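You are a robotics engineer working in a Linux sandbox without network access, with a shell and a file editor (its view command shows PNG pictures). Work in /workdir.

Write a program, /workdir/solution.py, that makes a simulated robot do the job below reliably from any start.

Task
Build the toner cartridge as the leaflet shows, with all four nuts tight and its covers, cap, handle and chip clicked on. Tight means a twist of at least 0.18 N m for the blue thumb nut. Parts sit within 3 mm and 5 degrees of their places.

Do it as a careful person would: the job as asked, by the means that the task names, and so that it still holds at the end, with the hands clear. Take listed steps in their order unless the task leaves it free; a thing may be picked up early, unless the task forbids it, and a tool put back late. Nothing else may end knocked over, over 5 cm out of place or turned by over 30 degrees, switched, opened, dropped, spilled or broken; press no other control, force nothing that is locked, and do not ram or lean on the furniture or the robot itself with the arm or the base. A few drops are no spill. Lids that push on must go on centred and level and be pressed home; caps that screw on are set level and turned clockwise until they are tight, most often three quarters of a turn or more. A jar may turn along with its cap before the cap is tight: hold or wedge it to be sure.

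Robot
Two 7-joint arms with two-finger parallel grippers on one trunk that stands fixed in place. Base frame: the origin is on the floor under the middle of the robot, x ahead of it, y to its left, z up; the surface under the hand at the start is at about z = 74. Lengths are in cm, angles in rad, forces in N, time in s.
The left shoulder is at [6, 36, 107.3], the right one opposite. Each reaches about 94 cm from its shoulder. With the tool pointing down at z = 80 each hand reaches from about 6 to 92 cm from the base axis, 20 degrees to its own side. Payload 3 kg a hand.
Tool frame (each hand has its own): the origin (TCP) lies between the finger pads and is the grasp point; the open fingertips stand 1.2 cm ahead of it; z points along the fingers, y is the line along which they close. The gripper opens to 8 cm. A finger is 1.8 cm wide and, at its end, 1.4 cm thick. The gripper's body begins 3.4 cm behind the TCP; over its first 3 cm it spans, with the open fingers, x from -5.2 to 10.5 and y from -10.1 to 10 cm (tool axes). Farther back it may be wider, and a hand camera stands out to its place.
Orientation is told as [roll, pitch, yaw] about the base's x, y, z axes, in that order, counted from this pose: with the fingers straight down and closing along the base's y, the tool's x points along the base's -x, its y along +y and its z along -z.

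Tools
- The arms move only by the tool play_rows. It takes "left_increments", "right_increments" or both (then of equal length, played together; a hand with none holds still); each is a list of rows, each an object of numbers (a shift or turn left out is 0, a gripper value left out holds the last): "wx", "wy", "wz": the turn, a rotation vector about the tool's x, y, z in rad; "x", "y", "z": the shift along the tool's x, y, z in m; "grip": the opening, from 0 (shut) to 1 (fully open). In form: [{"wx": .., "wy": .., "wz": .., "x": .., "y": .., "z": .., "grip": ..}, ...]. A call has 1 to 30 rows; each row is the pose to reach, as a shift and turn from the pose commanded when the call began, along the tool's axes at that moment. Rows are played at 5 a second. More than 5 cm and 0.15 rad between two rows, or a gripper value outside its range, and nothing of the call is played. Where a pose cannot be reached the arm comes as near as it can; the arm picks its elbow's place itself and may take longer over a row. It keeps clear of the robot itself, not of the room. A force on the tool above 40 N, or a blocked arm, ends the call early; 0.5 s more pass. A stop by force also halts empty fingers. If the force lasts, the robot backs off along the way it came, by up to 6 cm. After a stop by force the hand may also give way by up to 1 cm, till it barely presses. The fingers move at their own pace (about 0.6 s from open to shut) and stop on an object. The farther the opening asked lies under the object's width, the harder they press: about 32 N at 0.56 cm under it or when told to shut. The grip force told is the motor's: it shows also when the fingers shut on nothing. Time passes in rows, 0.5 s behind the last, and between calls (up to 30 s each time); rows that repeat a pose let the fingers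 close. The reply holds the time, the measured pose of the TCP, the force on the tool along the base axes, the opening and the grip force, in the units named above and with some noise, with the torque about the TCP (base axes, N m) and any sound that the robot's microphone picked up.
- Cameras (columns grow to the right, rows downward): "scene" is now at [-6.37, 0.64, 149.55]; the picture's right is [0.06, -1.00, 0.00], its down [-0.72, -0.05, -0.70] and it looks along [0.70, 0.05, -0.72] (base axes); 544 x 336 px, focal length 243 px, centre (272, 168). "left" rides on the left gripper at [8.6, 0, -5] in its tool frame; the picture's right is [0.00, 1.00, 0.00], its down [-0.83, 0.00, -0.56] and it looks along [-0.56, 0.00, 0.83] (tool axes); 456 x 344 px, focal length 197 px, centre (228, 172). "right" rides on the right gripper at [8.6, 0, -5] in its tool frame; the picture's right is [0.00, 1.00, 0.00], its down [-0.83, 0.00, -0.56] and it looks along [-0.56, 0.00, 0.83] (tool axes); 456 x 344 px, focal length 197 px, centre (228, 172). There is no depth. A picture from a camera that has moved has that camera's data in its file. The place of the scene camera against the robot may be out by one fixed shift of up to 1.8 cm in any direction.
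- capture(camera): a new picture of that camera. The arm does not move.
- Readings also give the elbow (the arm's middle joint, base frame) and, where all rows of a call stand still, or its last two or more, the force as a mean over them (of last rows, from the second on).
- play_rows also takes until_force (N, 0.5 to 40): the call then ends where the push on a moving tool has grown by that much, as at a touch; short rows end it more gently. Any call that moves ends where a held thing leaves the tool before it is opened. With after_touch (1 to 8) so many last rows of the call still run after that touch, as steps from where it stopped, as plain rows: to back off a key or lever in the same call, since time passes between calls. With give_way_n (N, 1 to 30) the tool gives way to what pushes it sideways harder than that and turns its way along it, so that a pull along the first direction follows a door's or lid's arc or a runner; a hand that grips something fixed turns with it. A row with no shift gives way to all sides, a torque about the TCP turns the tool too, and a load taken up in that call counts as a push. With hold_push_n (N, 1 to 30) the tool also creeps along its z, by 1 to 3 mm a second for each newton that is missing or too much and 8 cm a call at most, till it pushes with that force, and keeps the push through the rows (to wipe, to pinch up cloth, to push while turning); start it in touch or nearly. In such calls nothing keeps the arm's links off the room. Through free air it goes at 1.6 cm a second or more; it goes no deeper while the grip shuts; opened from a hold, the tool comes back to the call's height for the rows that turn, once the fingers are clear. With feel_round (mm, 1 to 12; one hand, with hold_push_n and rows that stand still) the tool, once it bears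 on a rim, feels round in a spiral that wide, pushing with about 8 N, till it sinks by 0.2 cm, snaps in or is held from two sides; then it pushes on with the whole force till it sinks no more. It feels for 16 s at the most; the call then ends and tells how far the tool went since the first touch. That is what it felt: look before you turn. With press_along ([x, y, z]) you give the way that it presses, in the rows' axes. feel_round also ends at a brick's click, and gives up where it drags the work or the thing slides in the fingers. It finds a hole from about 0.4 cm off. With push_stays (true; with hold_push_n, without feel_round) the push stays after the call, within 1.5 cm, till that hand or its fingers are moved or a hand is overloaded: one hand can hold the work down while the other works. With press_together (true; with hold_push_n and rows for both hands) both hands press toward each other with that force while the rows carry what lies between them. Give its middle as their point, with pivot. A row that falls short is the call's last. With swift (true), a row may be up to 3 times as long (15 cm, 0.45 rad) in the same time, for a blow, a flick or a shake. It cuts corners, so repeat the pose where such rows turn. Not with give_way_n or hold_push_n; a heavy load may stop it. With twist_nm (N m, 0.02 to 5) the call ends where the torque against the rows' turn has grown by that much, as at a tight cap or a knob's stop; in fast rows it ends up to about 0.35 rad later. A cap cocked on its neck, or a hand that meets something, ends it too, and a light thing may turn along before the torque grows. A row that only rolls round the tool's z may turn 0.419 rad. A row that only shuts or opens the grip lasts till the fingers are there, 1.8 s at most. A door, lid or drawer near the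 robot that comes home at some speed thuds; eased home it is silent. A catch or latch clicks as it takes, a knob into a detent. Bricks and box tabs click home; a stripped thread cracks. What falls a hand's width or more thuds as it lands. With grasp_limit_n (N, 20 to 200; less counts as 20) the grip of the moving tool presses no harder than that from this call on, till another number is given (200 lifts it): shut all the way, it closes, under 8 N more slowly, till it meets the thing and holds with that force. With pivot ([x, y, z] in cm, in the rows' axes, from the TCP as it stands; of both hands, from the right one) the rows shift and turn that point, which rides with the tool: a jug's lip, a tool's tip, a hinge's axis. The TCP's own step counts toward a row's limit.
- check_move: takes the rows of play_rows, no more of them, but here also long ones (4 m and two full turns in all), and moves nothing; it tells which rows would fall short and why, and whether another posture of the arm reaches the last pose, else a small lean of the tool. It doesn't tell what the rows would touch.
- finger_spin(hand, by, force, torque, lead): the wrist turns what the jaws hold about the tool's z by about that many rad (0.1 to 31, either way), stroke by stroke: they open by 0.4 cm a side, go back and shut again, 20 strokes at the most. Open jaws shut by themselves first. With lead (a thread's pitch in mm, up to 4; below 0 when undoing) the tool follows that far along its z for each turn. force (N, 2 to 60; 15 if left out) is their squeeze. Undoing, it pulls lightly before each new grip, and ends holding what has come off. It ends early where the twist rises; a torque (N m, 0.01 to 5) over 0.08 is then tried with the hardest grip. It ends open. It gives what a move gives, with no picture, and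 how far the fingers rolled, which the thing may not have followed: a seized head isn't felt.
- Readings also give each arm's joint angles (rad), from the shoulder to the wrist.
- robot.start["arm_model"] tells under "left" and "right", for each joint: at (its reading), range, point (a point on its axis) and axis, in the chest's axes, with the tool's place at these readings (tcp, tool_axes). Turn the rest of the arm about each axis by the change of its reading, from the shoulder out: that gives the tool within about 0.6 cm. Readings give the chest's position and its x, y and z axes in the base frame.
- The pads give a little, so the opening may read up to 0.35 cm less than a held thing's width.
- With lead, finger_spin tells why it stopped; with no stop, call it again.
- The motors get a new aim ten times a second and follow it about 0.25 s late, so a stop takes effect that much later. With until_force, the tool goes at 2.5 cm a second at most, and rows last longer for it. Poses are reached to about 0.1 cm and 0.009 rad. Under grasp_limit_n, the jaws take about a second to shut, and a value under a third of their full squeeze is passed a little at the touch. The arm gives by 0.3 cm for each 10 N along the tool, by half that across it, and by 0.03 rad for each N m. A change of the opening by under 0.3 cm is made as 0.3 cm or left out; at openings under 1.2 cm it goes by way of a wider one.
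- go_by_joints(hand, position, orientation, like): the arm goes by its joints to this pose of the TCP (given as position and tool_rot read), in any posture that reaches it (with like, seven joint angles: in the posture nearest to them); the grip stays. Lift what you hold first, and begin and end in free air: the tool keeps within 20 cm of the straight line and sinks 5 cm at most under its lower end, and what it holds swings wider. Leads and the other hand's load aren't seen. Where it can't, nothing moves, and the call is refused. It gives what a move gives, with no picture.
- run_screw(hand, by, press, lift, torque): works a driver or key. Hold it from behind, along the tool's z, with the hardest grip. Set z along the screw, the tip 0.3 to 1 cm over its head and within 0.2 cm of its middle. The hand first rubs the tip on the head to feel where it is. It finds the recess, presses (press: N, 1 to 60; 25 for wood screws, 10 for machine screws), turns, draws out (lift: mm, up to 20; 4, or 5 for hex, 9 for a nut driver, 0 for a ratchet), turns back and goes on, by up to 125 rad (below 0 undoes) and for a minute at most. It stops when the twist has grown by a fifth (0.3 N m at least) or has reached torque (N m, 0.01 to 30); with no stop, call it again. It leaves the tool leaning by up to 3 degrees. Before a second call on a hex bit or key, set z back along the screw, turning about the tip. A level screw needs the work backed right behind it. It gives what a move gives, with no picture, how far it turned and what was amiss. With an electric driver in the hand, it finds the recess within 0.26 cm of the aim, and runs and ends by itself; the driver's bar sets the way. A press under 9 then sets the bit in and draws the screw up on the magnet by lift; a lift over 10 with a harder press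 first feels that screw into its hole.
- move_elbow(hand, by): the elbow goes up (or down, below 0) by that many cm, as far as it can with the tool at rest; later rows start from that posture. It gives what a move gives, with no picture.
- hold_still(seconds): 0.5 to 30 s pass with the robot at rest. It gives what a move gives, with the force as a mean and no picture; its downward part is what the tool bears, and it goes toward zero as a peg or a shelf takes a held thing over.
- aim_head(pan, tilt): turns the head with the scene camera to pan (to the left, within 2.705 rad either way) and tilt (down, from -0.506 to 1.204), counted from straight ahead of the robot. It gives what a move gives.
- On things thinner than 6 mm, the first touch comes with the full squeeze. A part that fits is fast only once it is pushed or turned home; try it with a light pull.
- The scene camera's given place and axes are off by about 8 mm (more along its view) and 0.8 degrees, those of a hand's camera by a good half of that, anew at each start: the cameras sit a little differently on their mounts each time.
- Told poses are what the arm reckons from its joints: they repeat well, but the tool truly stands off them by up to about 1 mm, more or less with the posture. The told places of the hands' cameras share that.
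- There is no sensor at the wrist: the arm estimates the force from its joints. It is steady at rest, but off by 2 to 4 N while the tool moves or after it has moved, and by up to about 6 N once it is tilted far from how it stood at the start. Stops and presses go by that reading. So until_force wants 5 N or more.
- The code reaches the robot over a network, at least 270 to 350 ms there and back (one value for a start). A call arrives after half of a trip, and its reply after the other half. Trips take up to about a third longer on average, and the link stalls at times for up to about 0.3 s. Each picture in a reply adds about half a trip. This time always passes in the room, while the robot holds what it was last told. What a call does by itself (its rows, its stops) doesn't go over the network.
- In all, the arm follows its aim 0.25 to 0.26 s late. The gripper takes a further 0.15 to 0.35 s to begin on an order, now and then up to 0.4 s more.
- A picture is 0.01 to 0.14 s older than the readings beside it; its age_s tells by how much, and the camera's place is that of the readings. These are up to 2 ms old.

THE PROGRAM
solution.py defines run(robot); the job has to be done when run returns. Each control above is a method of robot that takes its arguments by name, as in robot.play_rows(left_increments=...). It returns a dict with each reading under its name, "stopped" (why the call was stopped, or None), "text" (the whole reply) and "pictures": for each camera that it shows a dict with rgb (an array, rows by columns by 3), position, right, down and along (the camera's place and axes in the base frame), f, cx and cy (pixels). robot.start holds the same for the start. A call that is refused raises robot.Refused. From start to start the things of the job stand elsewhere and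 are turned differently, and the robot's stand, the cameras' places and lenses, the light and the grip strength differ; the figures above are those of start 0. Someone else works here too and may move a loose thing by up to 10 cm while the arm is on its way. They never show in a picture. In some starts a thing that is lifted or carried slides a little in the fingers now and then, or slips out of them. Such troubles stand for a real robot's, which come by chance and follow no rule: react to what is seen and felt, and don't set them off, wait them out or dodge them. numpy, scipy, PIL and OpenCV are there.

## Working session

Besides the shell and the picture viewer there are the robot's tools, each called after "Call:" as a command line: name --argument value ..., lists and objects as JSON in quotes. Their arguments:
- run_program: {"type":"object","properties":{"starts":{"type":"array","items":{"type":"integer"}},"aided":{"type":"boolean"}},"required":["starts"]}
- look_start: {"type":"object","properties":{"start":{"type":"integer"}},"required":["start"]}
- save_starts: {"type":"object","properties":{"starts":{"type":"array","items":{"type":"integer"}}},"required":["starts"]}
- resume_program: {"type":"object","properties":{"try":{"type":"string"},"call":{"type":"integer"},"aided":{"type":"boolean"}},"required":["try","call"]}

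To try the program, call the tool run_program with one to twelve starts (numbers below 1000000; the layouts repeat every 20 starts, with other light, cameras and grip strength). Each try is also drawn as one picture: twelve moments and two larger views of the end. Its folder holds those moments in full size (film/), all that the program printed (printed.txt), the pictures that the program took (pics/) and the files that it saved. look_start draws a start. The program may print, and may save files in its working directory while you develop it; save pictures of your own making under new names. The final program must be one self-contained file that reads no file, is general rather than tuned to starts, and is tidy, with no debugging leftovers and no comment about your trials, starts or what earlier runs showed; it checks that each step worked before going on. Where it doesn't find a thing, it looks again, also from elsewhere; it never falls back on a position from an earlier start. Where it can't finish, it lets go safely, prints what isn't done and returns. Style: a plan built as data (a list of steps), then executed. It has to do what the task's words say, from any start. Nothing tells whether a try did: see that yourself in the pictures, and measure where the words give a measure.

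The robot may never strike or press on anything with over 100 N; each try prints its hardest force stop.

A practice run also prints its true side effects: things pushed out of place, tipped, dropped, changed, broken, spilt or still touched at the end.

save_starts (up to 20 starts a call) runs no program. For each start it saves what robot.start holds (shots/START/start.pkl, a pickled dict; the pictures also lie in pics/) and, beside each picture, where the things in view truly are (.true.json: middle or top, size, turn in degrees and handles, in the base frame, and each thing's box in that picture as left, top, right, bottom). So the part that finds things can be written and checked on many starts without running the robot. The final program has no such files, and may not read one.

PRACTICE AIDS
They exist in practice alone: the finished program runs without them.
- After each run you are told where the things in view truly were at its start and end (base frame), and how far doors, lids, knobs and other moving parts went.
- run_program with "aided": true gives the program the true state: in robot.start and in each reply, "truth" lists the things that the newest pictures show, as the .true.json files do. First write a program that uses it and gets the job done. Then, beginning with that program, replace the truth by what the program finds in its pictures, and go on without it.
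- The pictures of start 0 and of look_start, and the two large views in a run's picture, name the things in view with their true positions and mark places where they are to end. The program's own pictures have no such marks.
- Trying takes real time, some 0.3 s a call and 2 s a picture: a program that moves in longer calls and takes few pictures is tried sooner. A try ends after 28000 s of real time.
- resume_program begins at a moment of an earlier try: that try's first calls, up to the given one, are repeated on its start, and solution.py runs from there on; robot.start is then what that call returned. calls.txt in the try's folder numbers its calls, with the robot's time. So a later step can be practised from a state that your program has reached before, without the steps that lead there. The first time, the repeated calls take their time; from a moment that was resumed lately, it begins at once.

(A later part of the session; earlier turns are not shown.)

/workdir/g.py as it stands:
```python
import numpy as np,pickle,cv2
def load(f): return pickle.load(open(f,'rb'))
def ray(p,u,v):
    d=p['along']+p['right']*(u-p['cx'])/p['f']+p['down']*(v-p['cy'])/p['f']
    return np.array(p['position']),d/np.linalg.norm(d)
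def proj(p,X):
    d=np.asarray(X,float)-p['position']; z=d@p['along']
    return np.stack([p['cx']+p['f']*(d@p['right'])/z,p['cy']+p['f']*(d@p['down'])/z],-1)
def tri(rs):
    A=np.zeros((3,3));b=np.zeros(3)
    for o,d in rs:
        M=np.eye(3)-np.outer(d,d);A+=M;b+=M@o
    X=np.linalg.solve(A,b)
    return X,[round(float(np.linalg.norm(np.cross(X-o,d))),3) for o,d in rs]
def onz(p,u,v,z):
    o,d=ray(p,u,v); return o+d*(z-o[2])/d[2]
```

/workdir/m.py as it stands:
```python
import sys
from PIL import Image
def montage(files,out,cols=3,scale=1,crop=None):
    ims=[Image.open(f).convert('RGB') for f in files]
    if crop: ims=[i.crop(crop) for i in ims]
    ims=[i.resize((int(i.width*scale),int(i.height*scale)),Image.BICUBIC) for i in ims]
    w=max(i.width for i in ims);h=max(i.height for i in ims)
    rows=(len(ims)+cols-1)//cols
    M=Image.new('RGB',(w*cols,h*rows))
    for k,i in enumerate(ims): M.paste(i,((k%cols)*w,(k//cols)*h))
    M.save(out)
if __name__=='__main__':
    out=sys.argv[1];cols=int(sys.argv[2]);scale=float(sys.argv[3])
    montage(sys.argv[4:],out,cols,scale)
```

Call:
run_program --starts '[0,1,2,3,4,5,6,7,8,9]' --aided true

```text
start 0: the program ran to its end; ended at 11 s after 6 calls; force stops 0; side effects: none; picture: runs/005_start0/film.png
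truly, at the start (base frame, cm): cartridge housing middle [71.4, 7.8, 76.9], turned -87.0 degrees; toner auger middle [64.0, 51.3, 76.6], turned 4.0 degrees; supply roller middle [64.4, 46.1, 76.6], turned 4.0 degrees; developer roller middle [64.7, 40.9, 76.6], turned 4.0 degrees; imaging drum middle [65.1, 35.5, 76.6], turned 4.0 degrees; charge roller middle [65.4, 30.3, 76.6], turned 4.0 degrees; metering bar middle [64.0, -29.9, 75.8], turned 4.0 degrees; bearing bar middle [56.4, -36.0, 75.9], turned -86.0 degrees; bearing bar middle [72.4, -34.9, 75.9], turned -86.0 degrees; hopper lid middle [62.9, -14.7, 76.3], turned 4.0 degrees; drum guard middle [63.5, -22.5, 76.5], turned 4.0 degrees; blue thumb nut middle [57.2, 17.9, 75.3], turned -91.0 degrees; blue thumb nut middle [58.7, 6.4, 75.3], turned 8.0 degrees; blue thumb nut middle [57.1, 11.9, 75.3], turned -91.0 degrees; blue thumb nut middle [51.8, 0.2, 75.3], turned 23.0 degrees; filler cap middle [52.0, 5.7, 75.3], turned -149.0 degrees
truly, at the end (base frame, cm): cartridge housing middle [71.4, 7.8, 76.9], turned -87.0 degrees; toner auger middle [64.0, 51.3, 76.6], turned 4.0 degrees; supply roller middle [64.4, 46.1, 76.6], turned 4.0 degrees; developer roller middle [64.7, 40.9, 76.6], turned 4.0 degrees; imaging drum middle [65.1, 35.5, 76.6], turned 4.0 degrees; charge roller middle [65.4, 30.3, 76.6], turned 4.0 degrees; metering bar middle [64.0, -29.9, 75.8], turned 4.0 degrees; bearing bar middle [56.4, -36.0, 75.9], turned -86.0 degrees; bearing bar middle [72.4, -34.9, 75.9], turned -86.0 degrees; hopper lid middle [62.9, -14.7, 76.3], turned 4.0 degrees; drum guard middle [63.5, -22.5, 76.5], turned 4.0 degrees; blue thumb nut middle [57.2, 17.9, 75.3], turned -91.0 degrees; blue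 thumb nut middle [58.7, 6.4, 75.3], turned 8.0 degrees; blue thumb nut middle [57.1, 11.9, 75.3], turned -91.0 degrees; blue thumb nut middle [51.8, 0.2, 75.3], turned 23.0 degrees; filler cap middle [52.0, 5.7, 75.3], turned -149.0 degrees
left at [ 49.98  45.08 105.99] [-0.002  0.     0.   ] err [-0.02  0.08 -0.01] F [0.9, 0.2, 2.0] q [-0.105, -0.283, -0.096, 2.409, -0.028, 1.014, -0.182] pics []
right at [53.73 -0.16 84.41] [ 0.     0.349 -0.002] err [-0.03  0.04  0.06] F [0.6, 0.4, 2.2] q [0.424, 0.611, 0.188, 1.782, 0.098, 1.051, 0.536] pics []
right at [ 50.08 -35.02 105.97] [0.    0.    0.004] err [ 0.08 -0.02 -0.03] F [0.5, 1.0, -1.1] q [0.094, -0.309, -0.07, 2.435, -0.026, 1.014, 0.038] pics []
left at [53.7  15.73 84.39] [0.005 0.352 0.002] err [-0.06 -0.07  0.04] F [1.5, 0.3, 3.5] q [0.188, 0.436, 0.183, 2.072, 0.052, 0.972, 0.332] pics []

start 1: the program ran to its end; ended at 13 s after 6 calls; force stops 0; side effects: none; picture: runs/005_start1/film.png
truly, at the start (base frame, cm): cartridge housing middle [75.8, -8.6, 76.9], turned -93.0 degrees; toner auger middle [71.1, 35.6, 76.6], turned -1.0 degrees; supply roller middle [71.1, 30.4, 76.6], turned -1.0 degrees; developer roller middle [71.0, 25.2, 76.6], turned -1.0 degrees; imaging drum middle [71.0, 19.8, 76.6], turned -1.0 degrees; charge roller middle [70.9, 14.6, 76.6], turned -1.0 degrees; metering bar middle [68.4, -45.1, 75.8], turned 2.0 degrees; bearing bar middle [60.6, -51.0, 75.9], turned -88.0 degrees; bearing bar middle [76.6, -50.4, 75.9], turned -88.0 degrees; hopper lid middle [67.8, -29.9, 76.3], turned 2.0 degrees; drum guard middle [79.0, -37.6, 76.2], turned -4.0 degrees; blue thumb nut middle [53.0, 5.2, 75.0], turned 109.0 degrees; blue thumb nut middle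 [62.4, -9.3, 75.3], turned -90.0 degrees; blue thumb nut middle [62.4, -3.3, 75.3], turned -90.0 degrees; blue thumb nut middle [60.8, -15.1, 75.3], turned 26.0 degrees; filler cap middle [57.1, -2.5, 75.3], turned -96.0 degrees
truly, at the end (base frame, cm): cartridge housing middle [75.8, -8.6, 76.9], turned -93.0 degrees; toner auger middle [71.1, 35.6, 76.6], turned -1.0 degrees; supply roller middle [71.1, 30.4, 76.6], turned -1.0 degrees; developer roller middle [71.0, 25.2, 76.6], turned -1.0 degrees; imaging drum middle [71.0, 19.8, 76.6], turned -1.0 degrees; charge roller middle [70.9, 14.6, 76.6], turned -1.0 degrees; metering bar middle [68.4, -45.1, 75.8], turned 2.0 degrees; bearing bar middle [60.6, -51.0, 75.9], turned -88.0 degrees; bearing bar middle [76.6, -50.4, 75.9], turned -88.0 degrees; hopper lid middle [67.8, -29.9, 76.3], turned 2.0 degrees; drum guard middle [79.0, -37.6, 76.2], turned -4.0 degrees; blue thumb nut middle [53.0, 5.2, 75.0], turned 109.0 degrees; blue thumb nut middle [62.4, -9.3, 75.3], turned -90.0 degrees; blue thumb nut middle [62.4, -3.3, 75.3], turned -90.0 degrees; blue thumb nut middle [60.8, -15.1, 75.3], turned 26.0 degrees; filler cap middle [57.1, -2.5, 75.3], turned -96.0 degrees
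left at [ 49.93  45.02 106.04] [-0.004 -0.002  0.   ] err [-0.07  0.02  0.04] F [-0.2, -0.9, -1.2] q [0.073, -0.295, -0.265, 2.409, -0.086, 1.018, -0.136] pics []
right at [ 58.11 -16.72  84.46] [ 0.     0.353 -0.002] err [-0.05 -0.12  0.11] F [-0.7, 0.8, -0.5] q [0.183, 0.524, 0.15, 1.918, 0.042, 1.04, 0.3] pics []
right at [ 49.98 -35.02 105.91] [-0.001 -0.002  0.003] err [-0.02 -0.02 -0.09] F [0.0, 0.7, -0.5] q [0.012, -0.311, 0.009, 2.438, 0.002, 1.012, 0.017] pics []
left at [58.19 -0.4  84.25] [ 0.002  0.349 -0.002] err [ 0.03  0.2  -0.1 ] F [0.5, 0.1, 0.7] q [0.485, 0.719, 0.093, 1.58, 0.133, 1.147, 0.489] pics []

start 2: the program ran to its end; ended at 11 s after 6 calls; force stops 0; side effects: none; picture: runs/005_start2/film.png
truly, at the start (base frame, cm): cartridge housing middle [72.4, 12.3, 76.9], turned -99.0 degrees; toner auger middle [64.3, 56.2, 76.6], turned -1.0 degrees; supply roller middle [64.2, 51.0, 76.6], turned -1.0 degrees; developer roller middle [64.1, 45.8, 76.6], turned -1.0 degrees; imaging drum middle [64.0, 40.4, 76.6], turned -1.0 degrees; charge roller middle [63.9, 35.2, 76.6], turned -1.0 degrees; metering bar middle [64.0, -25.2, 75.8], turned -7.0 degrees; bearing bar middle [55.4, -29.9, 75.9], turned -97.0 degrees; bearing bar middle [71.3, -31.7, 75.9], turned -97.0 degrees; hopper lid middle [65.8, -10.1, 76.3], turned -7.0 degrees; drum guard middle [64.9, -17.9, 76.5], turned -7.0 degrees; blue thumb nut middle [54.0, 24.9, 75.3], turned 35.0 degrees; blue thumb nut middle [49.6, 1.6, 75.3], turned 84.0 degrees; blue thumb nut middle [55.6, 16.3, 75.3], turned -5.0 degrees; blue thumb nut middle [56.1, 1.8, 75.3], turned 27.0 degrees; filler cap middle [48.2, 6.3, 75.1], turned 44.0 degrees
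truly, at the end (base frame, cm): cartridge housing middle [72.4, 12.3, 76.9], turned -99.0 degrees; toner auger middle [64.3, 56.2, 76.6], turned -1.0 degrees; supply roller middle [64.2, 51.0, 76.6], turned -1.0 degrees; developer roller middle [64.1, 45.8, 76.6], turned -1.0 degrees; imaging drum middle [64.0, 40.4, 76.6], turned -1.0 degrees; charge roller middle [63.9, 35.2, 76.6], turned -1.0 degrees; metering bar middle [64.0, -25.2, 75.8], turned -7.0 degrees; bearing bar middle [55.4, -29.9, 75.9], turned -97.0 degrees; bearing bar middle [71.3, -31.7, 75.9], turned -97.0 degrees; hopper lid middle [65.8, -10.1, 76.3], turned -7.0 degrees; drum guard middle [64.9, -17.9, 76.5], turned -7.0 degrees; blue thumb nut middle [54.0, 24.9, 75.3], turned 35.0 degrees; blue thumb nut middle [49.6, 1.6, 75.3], turned 84.0 degrees; blue thumb nut middle [55.6, 16.3, 75.3], turned -5.0 degrees; blue thumb nut middle [56.1, 1.8, 75.3], turned 27.0 degrees; filler cap middle [48.2, 6.3, 75.1], turned 44.0 degrees
left at [ 49.96  44.94 106.01] [-0.004  0.004  0.   ] err [-0.04 -0.06  0.01] F [0.3, 0.6, 0.3] q [-0.075, -0.283, -0.12, 2.407, -0.037, 1.019, -0.173] pics []
right at [54.78  4.32 84.4 ] [-0.002  0.349  0.   ] err [0.02 0.02 0.05] F [1.2, -1.7, 0.8] q [0.492, 0.705, 0.175, 1.616, 0.101, 1.114, 0.583] pics []
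right at [ 49.93 -35.13 105.84] [0.005 0.001 0.   ] err [-0.07 -0.13 -0.16] F [0.8, 0.2, 0.7] q [0.124, -0.312, -0.101, 2.44, -0.03, 1.012, 0.044] pics []
left at [54.84 20.3  84.3 ] [0.002 0.349 0.003] err [ 0.08  0.   -0.05] F [2.0, -0.9, 1.6] q [0.166, 0.424, 0.12, 2.087, 0.056, 0.97, 0.248] pics []

start 3: the program ran to its end; ended at 11 s after 6 calls; force stops 0; side effects: none; picture: runs/005_start3/film.png
truly, at the start (base frame, cm): cartridge housing middle [70.2, 4.8, 76.9], turned -90.0 degrees; toner auger middle [64.9, 50.1, 76.6], turned 0.0 degrees; supply roller middle [64.9, 44.9, 76.6], turned 0.0 degrees; developer roller middle [64.9, 39.7, 76.6], turned 0.0 degrees; imaging drum middle [64.9, 34.3, 76.6], turned 0.0 degrees; charge roller middle [64.9, 29.1, 76.6], turned 0.0 degrees; metering bar middle [67.0, -30.6, 75.8], turned 0.0 degrees; bearing bar middle [59.0, -36.2, 75.9], turned -90.0 degrees; bearing bar middle [75.0, -36.2, 75.9], turned -90.0 degrees; hopper lid middle [67.0, -15.3, 76.3], turned 0.0 degrees; drum guard middle [67.0, -23.2, 76.5], turned 0.0 degrees; blue thumb nut middle [57.4, 17.7, 75.3], turned -90.0 degrees; blue thumb nut middle [57.4, 5.7, 75.3], turned -90.0 degrees; blue thumb nut middle [57.4, 11.7, 75.3], turned -90.0 degrees; blue thumb nut middle [53.0, 12.2, 75.3], turned 139.0 degrees; filler cap middle [52.6, -3.8, 75.3], turned -146.0 degrees
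truly, at the end (base frame, cm): cartridge housing middle [70.2, 4.8, 76.9], turned -90.0 degrees; toner auger middle [64.9, 50.1, 76.6], turned 0.0 degrees; supply roller middle [64.9, 44.9, 76.6], turned 0.0 degrees; developer roller middle [64.9, 39.7, 76.6], turned 0.0 degrees; imaging drum middle [64.9, 34.3, 76.6], turned 0.0 degrees; charge roller middle [64.9, 29.1, 76.6], turned 0.0 degrees; metering bar middle [67.0, -30.6, 75.8], turned 0.0 degrees; bearing bar middle [59.0, -36.2, 75.9], turned -90.0 degrees; bearing bar middle [75.0, -36.2, 75.9], turned -90.0 degrees; hopper lid middle [67.0, -15.3, 76.3], turned 0.0 degrees; drum guard middle [67.0, -23.2, 76.5], turned 0.0 degrees; blue thumb nut middle [57.4, 17.7, 75.3], turned -90.0 degrees; blue thumb nut middle [57.4, 5.7, 75.3], turned -90.0 degrees; blue thumb nut middle [57.4, 11.7, 75.3], turned -90.0 degrees; blue thumb nut middle [53.0, 12.2, 75.3], turned 139.0 degrees; filler cap middle [52.6, -3.8, 75.3], turned -146.0 degrees
left at [ 50.01  45.01 105.99] [-0.004 -0.002  0.   ] err [ 0.01  0.01 -0.01] F [-0.9, -0.2, -1.3] q [-0.068, -0.284, -0.129, 2.409, -0.038, 1.014, -0.171] pics []
right at [52.54 -3.2  84.32] [-0.     0.352  0.004] err [-0.02  0.   -0.03] F [0.5, -0.4, -0.6] q [0.375, 0.548, 0.202, 1.895, 0.094, 1.011, 0.501] pics []
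right at [ 49.83 -35.02 106.04] [0.002 0.    0.   ] err [-0.17 -0.02  0.04] F [1.2, 0.8, 0.1] q [0.073, -0.316, -0.049, 2.44, -0.016, 1.018, 0.035] pics []
left at [52.52 12.81 84.3 ] [0.004 0.351 0.001] err [-0.04  0.01 -0.05] F [-0.3, 0.1, 1.9] q [0.248, 0.436, 0.18, 2.075, 0.077, 0.96, 0.37] pics []

start 4: the program ran to its end; ended at 11 s after 6 calls; force stops 0; side effects: none; picture: runs/005_start4/film.png
truly, at the start (base frame, cm): cartridge housing middle [71.0, 5.9, 76.9], turned -93.0 degrees; toner auger middle [66.6, 46.4, 76.6], turned 1.0 degrees; supply roller middle [66.7, 41.2, 76.6], turned 1.0 degrees; developer roller middle [66.8, 36.0, 76.6], turned 1.0 degrees; imaging drum middle [66.9, 30.6, 76.6], turned 1.0 degrees; charge roller middle [67.0, 25.4, 76.6], turned 1.0 degrees; metering bar middle [64.6, -35.0, 75.8], turned -2.0 degrees; bearing bar middle [56.4, -40.4, 75.9], turned -92.0 degrees; bearing bar middle [72.4, -40.9, 75.9], turned -92.0 degrees; hopper lid middle [65.0, -19.8, 76.3], turned -2.0 degrees; drum guard middle [64.8, -27.7, 76.5], turned -2.0 degrees; blue thumb nut middle [54.4, -2.8, 75.3], turned -12.0 degrees; blue thumb nut middle [57.4, 6.7, 75.3], turned -90.0 degrees; blue thumb nut middle [55.9, -8.2, 75.3], turned -139.0 degrees; filler cap middle [50.1, -4.9, 75.3], turned -95.0 degrees; carrying handle middle [51.6, 3.7, 76.0], turned -90.0 degrees
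truly, at the end (base frame, cm): cartridge housing middle [71.0, 5.9, 76.9], turned -93.0 degrees; toner auger middle [66.6, 46.4, 76.6], turned 1.0 degrees; supply roller middle [66.7, 41.2, 76.6], turned 1.0 degrees; developer roller middle [66.8, 36.0, 76.6], turned 1.0 degrees; imaging drum middle [66.9, 30.6, 76.6], turned 1.0 degrees; charge roller middle [67.0, 25.4, 76.6], turned 1.0 degrees; metering bar middle [64.6, -35.0, 75.8], turned -2.0 degrees; bearing bar middle [56.4, -40.4, 75.9], turned -92.0 degrees; bearing bar middle [72.4, -40.9, 75.9], turned -92.0 degrees; hopper lid middle [65.0, -19.8, 76.3], turned -2.0 degrees; drum guard middle [64.8, -27.7, 76.5], turned -2.0 degrees; blue thumb nut middle [48.4, -9.9, 75.1], turned -21.0 degrees; blue thumb nut middle [54.4, -2.8, 75.3], turned -12.0 degrees; blue thumb nut middle [57.4, 6.7, 75.3], turned -90.0 degrees; blue thumb nut middle [55.9, -8.2, 75.3], turned -139.0 degrees; filler cap middle [50.1, -4.9, 75.3], turned -95.0 degrees
left at [ 49.98  44.95 106.01] [-0.002 -0.002  0.   ] err [-0.02 -0.05  0.01] F [0.4, 0.2, -0.5] q [-0.087, -0.284, -0.108, 2.409, -0.033, 1.014, -0.175] pics []
right at [53.4  -2.14 84.39] [-0.005  0.347  0.001] err [ 0.04 -0.04  0.04] F [0.7, -1.2, 2.1] q [0.391, 0.578, 0.199, 1.84, 0.086, 1.033, 0.517] pics []
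right at [ 49.91 -35.1  105.83] [ 0.005  0.002 -0.003] err [-0.09 -0.1  -0.17] F [0.0, 0.2, 1.1] q [0.072, -0.311, -0.051, 2.44, -0.012, 1.014, 0.033] pics []
left at [53.26 13.85 84.37] [0.    0.351 0.   ] err [-0.1  -0.05  0.02] F [1.6, 0.6, 0.9] q [0.218, 0.442, 0.187, 2.065, 0.066, 0.967, 0.354] pics []

start 5: the program ran to its end; ended at 11 s after 6 calls; force stops 0; side effects: none; picture: runs/005_start5/film.png
truly, at the start (base frame, cm): cartridge housing middle [72.1, 6.4, 76.9], turned -97.0 degrees; toner auger middle [63.2, 51.3, 76.6], turned 3.0 degrees; supply roller middle [63.5, 46.1, 76.6], turned 3.0 degrees; developer roller middle [63.7, 40.9, 76.6], turned 3.0 degrees; imaging drum middle [64.0, 35.5, 76.6], turned 3.0 degrees; charge roller middle [64.3, 30.3, 76.6], turned 3.0 degrees; metering bar middle [66.5, -30.5, 75.8], turned -3.0 degrees; bearing bar middle [58.2, -35.6, 75.9], turned -93.0 degrees; bearing bar middle [74.2, -36.6, 75.9], turned -93.0 degrees; hopper lid middle [67.4, -15.3, 76.3], turned -3.0 degrees; drum guard middle [67.0, -23.2, 76.5], turned -3.0 degrees; blue thumb nut middle [56.3, 24.7, 75.3], turned 8.0 degrees; blue thumb nut middle [57.4, 5.7, 75.3], turned -90.0 degrees; blue thumb nut middle [52.0, 23.3, 75.1], turned -143.0 degrees; blue thumb nut middle [55.0, -6.1, 75.0], turned 83.0 degrees; filler cap middle [51.8, 0.9, 75.3], turned -130.0 degrees
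truly, at the end (base frame, cm): cartridge housing middle [72.1, 6.4, 76.9], turned -97.0 degrees; toner auger middle [63.2, 51.3, 76.6], turned 3.0 degrees; supply roller middle [63.5, 46.1, 76.6], turned 3.0 degrees; developer roller middle [63.7, 40.9, 76.6], turned 3.0 degrees; imaging drum middle [64.0, 35.5, 76.6], turned 3.0 degrees; charge roller middle [64.3, 30.3, 76.6], turned 3.0 degrees; metering bar middle [66.5, -30.5, 75.8], turned -3.0 degrees; bearing bar middle [58.2, -35.6, 75.9], turned -93.0 degrees; bearing bar middle [74.2, -36.6, 75.9], turned -93.0 degrees; hopper lid middle [67.4, -15.3, 76.3], turned -3.0 degrees; drum guard middle [67.0, -23.2, 76.5], turned -3.0 degrees; blue thumb nut middle [56.3, 24.7, 75.3], turned 8.0 degrees; blue thumb nut middle [57.4, 5.7, 75.3], turned -90.0 degrees; blue thumb nut middle [52.0, 23.3, 75.1], turned -143.0 degrees; blue thumb nut middle [55.0, -6.1, 75.0], turned 83.0 degrees; filler cap middle [51.8, 0.9, 75.3], turned -130.0 degrees
left at [ 50.05  44.96 105.95] [-0.    -0.007 -0.005] err [ 0.05 -0.04 -0.05] F [-0.7, 0.1, 1.5] q [-0.033, -0.288, -0.161, 2.414, -0.052, 1.007, -0.164] pics []
right at [54.39 -1.57 84.39] [0.    0.349 0.   ] err [-0.07  0.03  0.04] F [1.6, -1.7, -0.4] q [0.384, 0.607, 0.208, 1.789, 0.079, 1.052, 0.522] pics []
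right at [ 50.03 -35.04 105.95] [ 0.005 -0.002  0.002] err [ 0.03 -0.04 -0.05] F [-0.4, -0.2, -3.2] q [0.065, -0.311, -0.042, 2.438, -0.01, 1.012, 0.028] pics []
left at [54.46 14.33 84.38] [-0.004  0.358  0.   ] err [-0.   -0.07  0.03] F [-1.1, 0.3, 1.0] q [0.255, 0.463, 0.133, 2.023, 0.091, 0.993, 0.323] pics []

start 6: the program ran to its end; ended at 12 s after 6 calls; force stops 0; side effects: none; picture: runs/005_start6/film.png
truly, at the start (base frame, cm): cartridge housing middle [73.6, 3.8, 76.9], turned -85.0 degrees; toner auger middle [64.9, 45.1, 76.6], turned 0.0 degrees; supply roller middle [64.9, 39.9, 76.6], turned 0.0 degrees; developer roller middle [64.9, 34.7, 76.6], turned 0.0 degrees; imaging drum middle [64.9, 29.3, 76.6], turned 0.0 degrees; charge roller middle [64.9, 24.1, 76.6], turned 0.0 degrees; metering bar middle [64.9, -32.5, 75.8], turned 0.0 degrees; bearing bar middle [56.9, -38.1, 75.9], turned -90.0 degrees; bearing bar middle [72.9, -38.1, 75.9], turned -90.0 degrees; hopper lid middle [64.9, -17.2, 76.3], turned 0.0 degrees; drum guard middle [64.9, -25.1, 76.5], turned 0.0 degrees; blue thumb nut middle [55.5, 11.6, 75.3], turned -162.0 degrees; blue thumb nut middle [60.8, 1.0, 75.0], turned -96.0 degrees; blue thumb nut middle [57.4, 6.7, 75.3], turned -90.0 degrees; blue thumb nut middle [53.8, -11.0, 75.0], turned 64.0 degrees; filler cap middle [50.1, -4.4, 75.3], turned -179.0 degrees
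truly, at the end (base frame, cm): cartridge housing middle [73.6, 3.8, 76.9], turned -85.0 degrees; toner auger middle [64.9, 45.1, 76.6], turned 0.0 degrees; supply roller middle [64.9, 39.9, 76.6], turned 0.0 degrees; developer roller middle [64.9, 34.7, 76.6], turned 0.0 degrees; imaging drum middle [64.9, 29.3, 76.6], turned 0.0 degrees; charge roller middle [64.9, 24.1, 76.6], turned 0.0 degrees; metering bar middle [64.9, -32.5, 75.8], turned 0.0 degrees; bearing bar middle [56.9, -38.1, 75.9], turned -90.0 degrees; bearing bar middle [72.9, -38.1, 75.9], turned -90.0 degrees; hopper lid middle [64.9, -17.2, 76.3], turned 0.0 degrees; drum guard middle [64.9, -25.1, 76.5], turned 0.0 degrees; blue thumb nut middle [55.5, 11.6, 75.3], turned -162.0 degrees; blue thumb nut middle [60.8, 1.0, 75.0], turned -96.0 degrees; blue thumb nut middle [57.4, 6.7, 75.3], turned -90.0 degrees; blue thumb nut middle [53.8, -11.0, 75.0], turned 64.0 degrees; filler cap middle [50.1, -4.4, 75.3], turned -179.0 degrees
left at [ 50.04  45.01 105.92] [-0.002 -0.002  0.   ] err [ 0.04  0.01 -0.08] F [0.7, -1.1, 1.1] q [-0.077, -0.283, -0.12, 2.409, -0.037, 1.012, -0.173] pics []
right at [55.92 -4.19 84.44] [-0.003  0.347  0.   ] err [-0.04  0.01  0.09] F [-0.7, -0.1, 0.0] q [0.332, 0.607, 0.213, 1.791, 0.056, 1.059, 0.49] pics []
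right at [ 50.04 -35.1  105.87] [0.007 0.002 0.003] err [ 0.04 -0.1  -0.13] F [0.0, 1.9, -1.0] q [0.033, -0.307, -0.014, 2.436, 0.003, 1.014, 0.014] pics []
left at [55.91 11.9  84.43] [0.002 0.347 0.002] err [-0.05  0.1   0.08] F [-0.5, -0.2, 0.9] q [0.248, 0.515, 0.175, 1.937, 0.059, 1.016, 0.377] pics []

start 7: the program ran to its end; ended at 12 s after 6 calls; force stops 0; side effects: none; picture: runs/005_start7/film.png
truly, at the start (base frame, cm): cartridge housing middle [73.4, 2.0, 76.9], turned -88.0 degrees; toner auger middle [64.1, 45.8, 76.6], turned 1.0 degrees; supply roller middle [64.3, 40.6, 76.6], turned 1.0 degrees; developer roller middle [64.4, 35.4, 76.6], turned 1.0 degrees; imaging drum middle [64.5, 30.0, 76.6], turned 1.0 degrees; charge roller middle [64.6, 24.8, 76.6], turned 1.0 degrees; metering bar middle [64.6, -33.3, 75.8], turned -3.0 degrees; bearing bar middle [56.3, -38.5, 75.9], turned -93.0 degrees; bearing bar middle [72.3, -39.3, 75.9], turned -93.0 degrees; hopper lid middle [65.3, -18.1, 76.3], turned -3.0 degrees; drum guard middle [64.9, -25.9, 76.5], turned -3.0 degrees; blue thumb nut middle [54.3, 11.3, 75.3], turned 20.0 degrees; blue thumb nut middle [58.8, 3.8, 75.3], turned 46.0 degrees; blue thumb nut middle [53.3, 6.7, 75.3], turned 57.0 degrees; blue thumb nut middle [48.0, 6.7, 75.0], turned -20.0 degrees; filler cap middle [51.6, -6.3, 75.3], turned -90.0 degrees
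truly, at the end (base frame, cm): cartridge housing middle [73.4, 2.0, 76.9], turned -88.0 degrees; toner auger middle [64.1, 45.8, 76.6], turned 1.0 degrees; supply roller middle [64.3, 40.6, 76.6], turned 1.0 degrees; developer roller middle [64.4, 35.4, 76.6], turned 1.0 degrees; imaging drum middle [64.5, 30.0, 76.6], turned 1.0 degrees; charge roller middle [64.6, 24.8, 76.6], turned 1.0 degrees; metering bar middle [64.6, -33.3, 75.8], turned -3.0 degrees; bearing bar middle [56.3, -38.5, 75.9], turned -93.0 degrees; bearing bar middle [72.3, -39.3, 75.9], turned -93.0 degrees; hopper lid middle [65.3, -18.1, 76.3], turned -3.0 degrees; drum guard middle [64.9, -25.9, 76.5], turned -3.0 degrees; blue thumb nut middle [54.3, 11.3, 75.3], turned 20.0 degrees; blue thumb nut middle [58.8, 3.8, 75.3], turned 46.0 degrees; blue thumb nut middle [53.3, 6.7, 75.3], turned 57.0 degrees; blue thumb nut middle [48.0, 6.7, 75.0], turned -20.0 degrees; filler cap middle [51.6, -6.3, 75.3], turned -90.0 degrees
left at [ 50.    44.98 105.96] [-0.004  0.     0.   ] err [ 0.   -0.02 -0.04] F [1.1, -1.3, -0.7] q [-0.087, -0.283, -0.11, 2.409, -0.033, 1.014, -0.176] pics []
right at [55.7  -5.95 84.42] [-0.002  0.349  0.   ] err [-0.06  0.05  0.07] F [0.1, -2.0, 0.2] q [0.337, 0.578, 0.18, 1.836, 0.079, 1.047, 0.452] pics []
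right at [ 50.06 -35.08 105.93] [ 0.002  0.    -0.002] err [ 0.06 -0.08 -0.07] F [0.5, 0.0, -0.5] q [0.061, -0.307, -0.038, 2.435, -0.012, 1.014, 0.031] pics []
left at [55.66  9.99 84.34] [ 0.     0.352 -0.004] err [-0.1  -0.01 -0.01] F [0.9, -0.6, -0.6] q [0.257, 0.536, 0.199, 1.909, 0.056, 1.026, 0.405] pics []

start 8: the program ran to its end; ended at 12 s after 6 calls; force stops 0; side effects: none; picture: runs/005_start8/film.png
truly, at the start (base frame, cm): cartridge housing middle [78.3, 10.0, 76.9], turned -89.0 degrees; toner auger middle [69.9, 50.1, 76.6], turned 0.0 degrees; supply roller middle [69.9, 44.9, 76.6], turned 0.0 degrees; developer roller middle [69.9, 39.7, 76.6], turned 0.0 degrees; imaging drum middle [69.9, 34.3, 76.6], turned 0.0 degrees; charge roller middle [69.9, 29.1, 76.6], turned 0.0 degrees; metering bar middle [70.0, -30.2, 75.8], turned 3.0 degrees; bearing bar middle [62.3, -36.2, 75.9], turned -87.0 degrees; bearing bar middle [78.3, -35.4, 75.9], turned -87.0 degrees; hopper lid middle [69.2, -14.9, 76.3], turned 3.0 degrees; drum guard middle [69.6, -22.8, 76.5], turned 3.0 degrees; blue thumb nut middle [63.0, 6.5, 75.3], turned -106.0 degrees; blue thumb nut middle [60.7, 22.1, 75.3], turned 52.0 degrees; blue thumb nut middle [57.8, 8.5, 75.3], turned 73.0 degrees; blue thumb nut middle [56.8, -5.2, 75.3], turned 4.0 degrees; filler cap middle [61.4, -2.1, 75.3], turned 24.0 degrees
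truly, at the end (base frame, cm): cartridge housing middle [78.3, 10.0, 76.9], turned -89.0 degrees; toner auger middle [69.9, 50.1, 76.6], turned 0.0 degrees; supply roller middle [69.9, 44.9, 76.6], turned 0.0 degrees; developer roller middle [69.9, 39.7, 76.6], turned 0.0 degrees; imaging drum middle [69.9, 34.3, 76.6], turned 0.0 degrees; charge roller middle [69.9, 29.1, 76.6], turned 0.0 degrees; metering bar middle [70.0, -30.2, 75.8], turned 3.0 degrees; bearing bar middle [62.3, -36.2, 75.9], turned -87.0 degrees; bearing bar middle [78.3, -35.4, 75.9], turned -87.0 degrees; hopper lid middle [69.2, -14.9, 76.3], turned 3.0 degrees; drum guard middle [69.6, -22.8, 76.5], turned 3.0 degrees; blue thumb nut middle [63.0, 6.5, 75.3], turned -106.0 degrees; blue thumb nut middle [60.7, 22.1, 75.3], turned 52.0 degrees; blue thumb nut middle [57.8, 8.5, 75.3], turned 73.0 degrees; blue thumb nut middle [56.8, -5.2, 75.3], turned 4.0 degrees; filler cap middle [61.4, -2.1, 75.3], turned 24.0 degrees
left at [ 49.98  45.02 105.99] [-0.001  0.     0.   ] err [-0.02  0.02 -0.01] F [-0.5, -0.1, -0.1] q [-0.113, -0.283, -0.086, 2.409, -0.026, 1.016, -0.182] pics []
right at [60.58  1.97 84.32] [-0.005  0.349 -0.004] err [-0.08 -0.03 -0.03] F [0.2, 0.1, -1.0] q [0.422, 0.817, 0.182, 1.415, 0.052, 1.216, 0.546] pics []
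right at [ 50.23 -35.08 105.92] [0.005 0.002 0.003] err [ 0.23 -0.08 -0.08] F [1.6, -0.6, -0.1] q [0.07, -0.302, -0.047, 2.428, -0.01, 1.014, 0.026] pics []
left at [60.59 18.08 84.4 ] [ 0.     0.349 -0.002] err [-0.07  0.08  0.05] F [-0.7, 1.2, 0.2] q [0.157, 0.571, 0.145, 1.836, 0.023, 1.075, 0.278] pics []

start 9: the program ran to its end; ended at 11 s after 6 calls; force stops 0; side effects: none; picture: runs/005_start9/film.png
truly, at the start (base frame, cm): cartridge housing middle [75.8, 3.7, 76.9], turned -89.0 degrees; toner auger middle [69.2, 46.5, 76.6], turned -1.0 degrees; supply roller middle [69.2, 41.3, 76.6], turned -1.0 degrees; developer roller middle [69.1, 36.1, 76.6], turned -1.0 degrees; imaging drum middle [69.0, 30.7, 76.6], turned -1.0 degrees; charge roller middle [68.9, 25.5, 76.6], turned -1.0 degrees; metering bar middle [71.3, -34.6, 75.8], turned -1.0 degrees; bearing bar middle [63.2, -40.1, 75.9], turned -91.0 degrees; bearing bar middle [79.2, -40.4, 75.9], turned -91.0 degrees; hopper lid middle [71.6, -19.4, 76.3], turned -1.0 degrees; drum guard middle [71.5, -27.3, 76.5], turned -1.0 degrees; blue thumb nut middle [62.4, 12.7, 75.3], turned -90.0 degrees; blue thumb nut middle [62.4, 0.7, 75.3], turned -90.0 degrees; blue thumb nut middle [62.4, 6.7, 75.3], turned -90.0 degrees; blue thumb nut middle [62.4, -5.3, 75.3], turned -90.0 degrees; filler cap middle [56.4, -9.4, 75.3], turned -115.0 degrees
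truly, at the end (base frame, cm): cartridge housing middle [75.8, 3.7, 76.9], turned -89.0 degrees; toner auger middle [69.2, 46.5, 76.6], turned -1.0 degrees; supply roller middle [69.2, 41.3, 76.6], turned -1.0 degrees; developer roller middle [69.1, 36.1, 76.6], turned -1.0 degrees; imaging drum middle [69.0, 30.7, 76.6], turned -1.0 degrees; charge roller middle [68.9, 25.5, 76.6], turned -1.0 degrees; metering bar middle [71.3, -34.6, 75.8], turned -1.0 degrees; bearing bar middle [63.2, -40.1, 75.9], turned -91.0 degrees; bearing bar middle [79.2, -40.4, 75.9], turned -91.0 degrees; hopper lid middle [71.6, -19.4, 76.3], turned -1.0 degrees; drum guard middle [71.5, -27.3, 76.5], turned -1.0 degrees; blue thumb nut middle [62.4, 12.7, 75.3], turned -90.0 degrees; blue thumb nut middle [62.4, 0.7, 75.3], turned -90.0 degrees; blue thumb nut middle [62.4, 6.7, 75.3], turned -90.0 degrees; blue thumb nut middle [62.4, -5.3, 75.3], turned -90.0 degrees; filler cap middle [56.4, -9.4, 75.3], turned -115.0 degrees
left at [ 49.91  45.03 105.94] [-0.003  0.     0.   ] err [-0.09  0.03 -0.06] F [0.9, 1.2, -0.1] q [0.026, -0.29, -0.22, 2.41, -0.07, 1.018, -0.148] pics []
right at [58.17 -4.28 84.3 ] [-0.002  0.351  0.   ] err [ 0.01  0.02 -0.05] F [0.0, -0.2, 0.3] q [0.316, 0.661, 0.215, 1.698, 0.038, 1.103, 0.483] pics []
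right at [ 49.94 -35.08 105.95] [0.    0.    0.002] err [-0.06 -0.08 -0.05] F [1.2, 2.0, -0.6] q [0.017, -0.312, 0.003, 2.44, 0.002, 1.014, 0.017] pics []
left at [58.1  11.7  84.38] [0.007 0.353 0.002] err [-0.06  0.    0.03] F [-0.1, -0.2, -0.2] q [0.326, 0.565, 0.082, 1.841, 0.098, 1.066, 0.342] pics []
```

```bash
cd /workdir; python3 m.py v/a.png 4 1.0 runs/005_start[0-9]/s[10].png; python3 - <<'E'
from g import *
for s in range(10):
    seen=set()
    for k in (0,1):
        for t in load(f'runs/005_start{s}/s{k}.pkl')['truth']:
            key=(t['name'],tuple(t['centre']))
            if key in seen: continue
            seen.add(key)
            if t['name'] in('carrying handle','counter chip') or t['tilt'] : print(s,t['name'],t['centre'],t['size'],t['yaw'],t['tilt'],t['foot_top_z'])
E
```

```text
1 drum guard [79.0, -37.6, 76.2] [24.4, 5.3, 2.0] -4.0 5 [74.0, 78.3]
1 blue thumb nut [53.0, 5.2, 75.0] [2.6, 2.6, 1.5] 109.0 29 [73.5, 76.4]
2 filler cap [48.2, 6.3, 75.1] [2.6, 2.6, 1.5] 44.0 20 [73.8, 76.5]
4 blue thumb nut [48.4, -9.9, 75.1] [2.6, 2.6, 1.5] -21.0 49 [73.4, 76.8]
5 blue thumb nut [56.3, 24.7, 75.3] [2.6, 2.6, 1.5] 8.0 90 [73.7, 76.8]
5 blue thumb nut [52.0, 23.3, 75.1] [2.6, 2.6, 1.5] -143.0 45 [73.2, 76.9]
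5 blue thumb nut [55.0, -6.1, 75.0] [2.6, 2.6, 1.5] 83.0 40 [73.5, 76.5]
5 carrying handle [51.6, 8.7, 76.0] [7.2, 1.6, 2.8] -90.0 0 [74.6, 77.4]
6 blue thumb nut [60.8, 1.0, 75.0] [2.6, 2.6, 1.5] -96.0 38 [73.4, 76.6]
6 blue thumb nut [53.8, -11.0, 75.0] [2.6, 2.6, 1.5] 64.0 38 [73.4, 76.6]
7 blue thumb nut [48.0, 6.7, 75.0] [2.6, 2.6, 1.5] -20.0 38 [73.4, 76.6]
```

View /workdir/v/a.png

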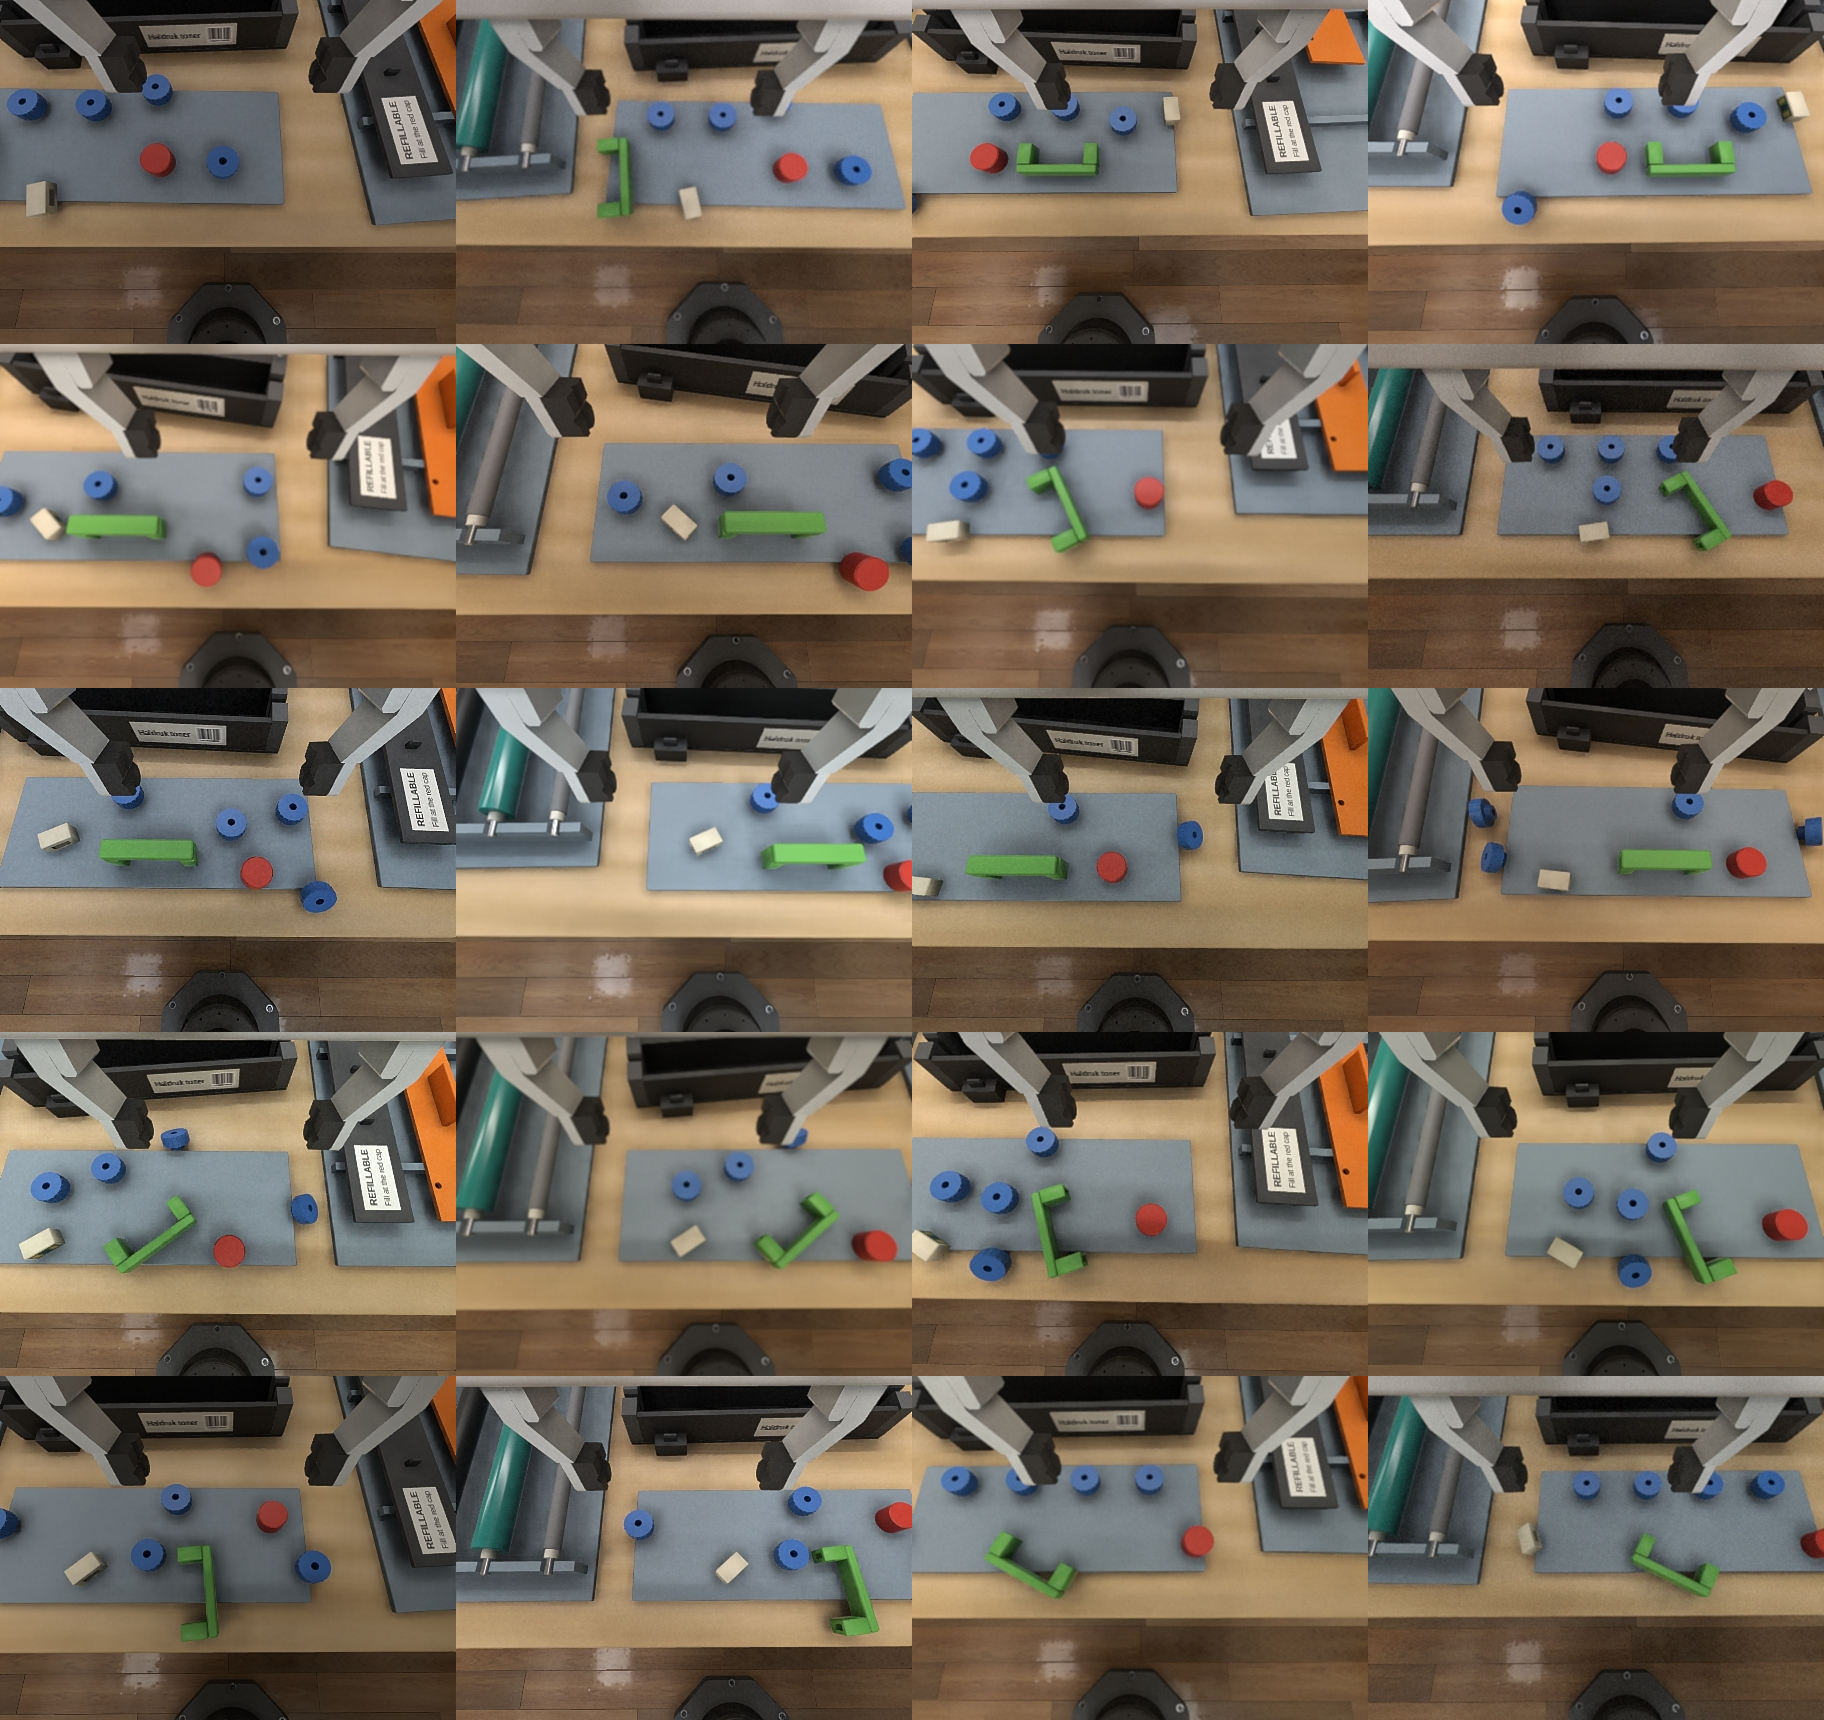

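Call:
save_starts --starts '[23,43,63,83,103,123,143,163,183,203,223,243,263,283,303,323]'

```text
shots/23: start.pkl, pics/000_scene.true.json, pics/000_right.true.json, pics/000_left.true.json
shots/43: start.pkl, pics/000_scene.true.json, pics/000_right.true.json, pics/000_left.true.json
shots/63: start.pkl, pics/000_scene.true.json, pics/000_right.true.json, pics/000_left.true.json
shots/83: start.pkl, pics/000_scene.true.json, pics/000_right.true.json, pics/000_left.true.json
shots/103: start.pkl, pics/000_scene.true.json, pics/000_right.true.json, pics/000_left.true.json
shots/123: start.pkl, pics/000_scene.true.json, pics/000_right.true.json, pics/000_left.true.json
shots/143: start.pkl, pics/000_scene.true.json, pics/000_right.true.json, pics/000_left.true.json
shots/163: start.pkl, pics/000_scene.true.json, pics/000_right.true.json, pics/000_left.true.json
shots/183: start.pkl, pics/000_scene.true.json, pics/000_right.true.json, pics/000_left.true.json
shots/203: start.pkl, pics/000_scene.true.json, pics/000_right.true.json, pics/000_left.true.json
shots/223: start.pkl, pics/000_scene.true.json, pics/000_right.true.json, pics/000_left.true.json
shots/243: start.pkl, pics/000_scene.true.json, pics/000_right.true.json, pics/000_left.true.json
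shots/263: start.pkl, pics/000_scene.true.json, pics/000_right.true.json, pics/000_left.true.json
shots/283: start.pkl, pics/000_scene.true.json, pics/000_right.true.json, pics/000_left.true.json
shots/303: start.pkl, pics/000_scene.true.json, pics/000_right.true.json, pics/000_left.true.json
shots/323: start.pkl, pics/000_scene.true.json, pics/000_right.true.json, pics/000_left.true.json
```

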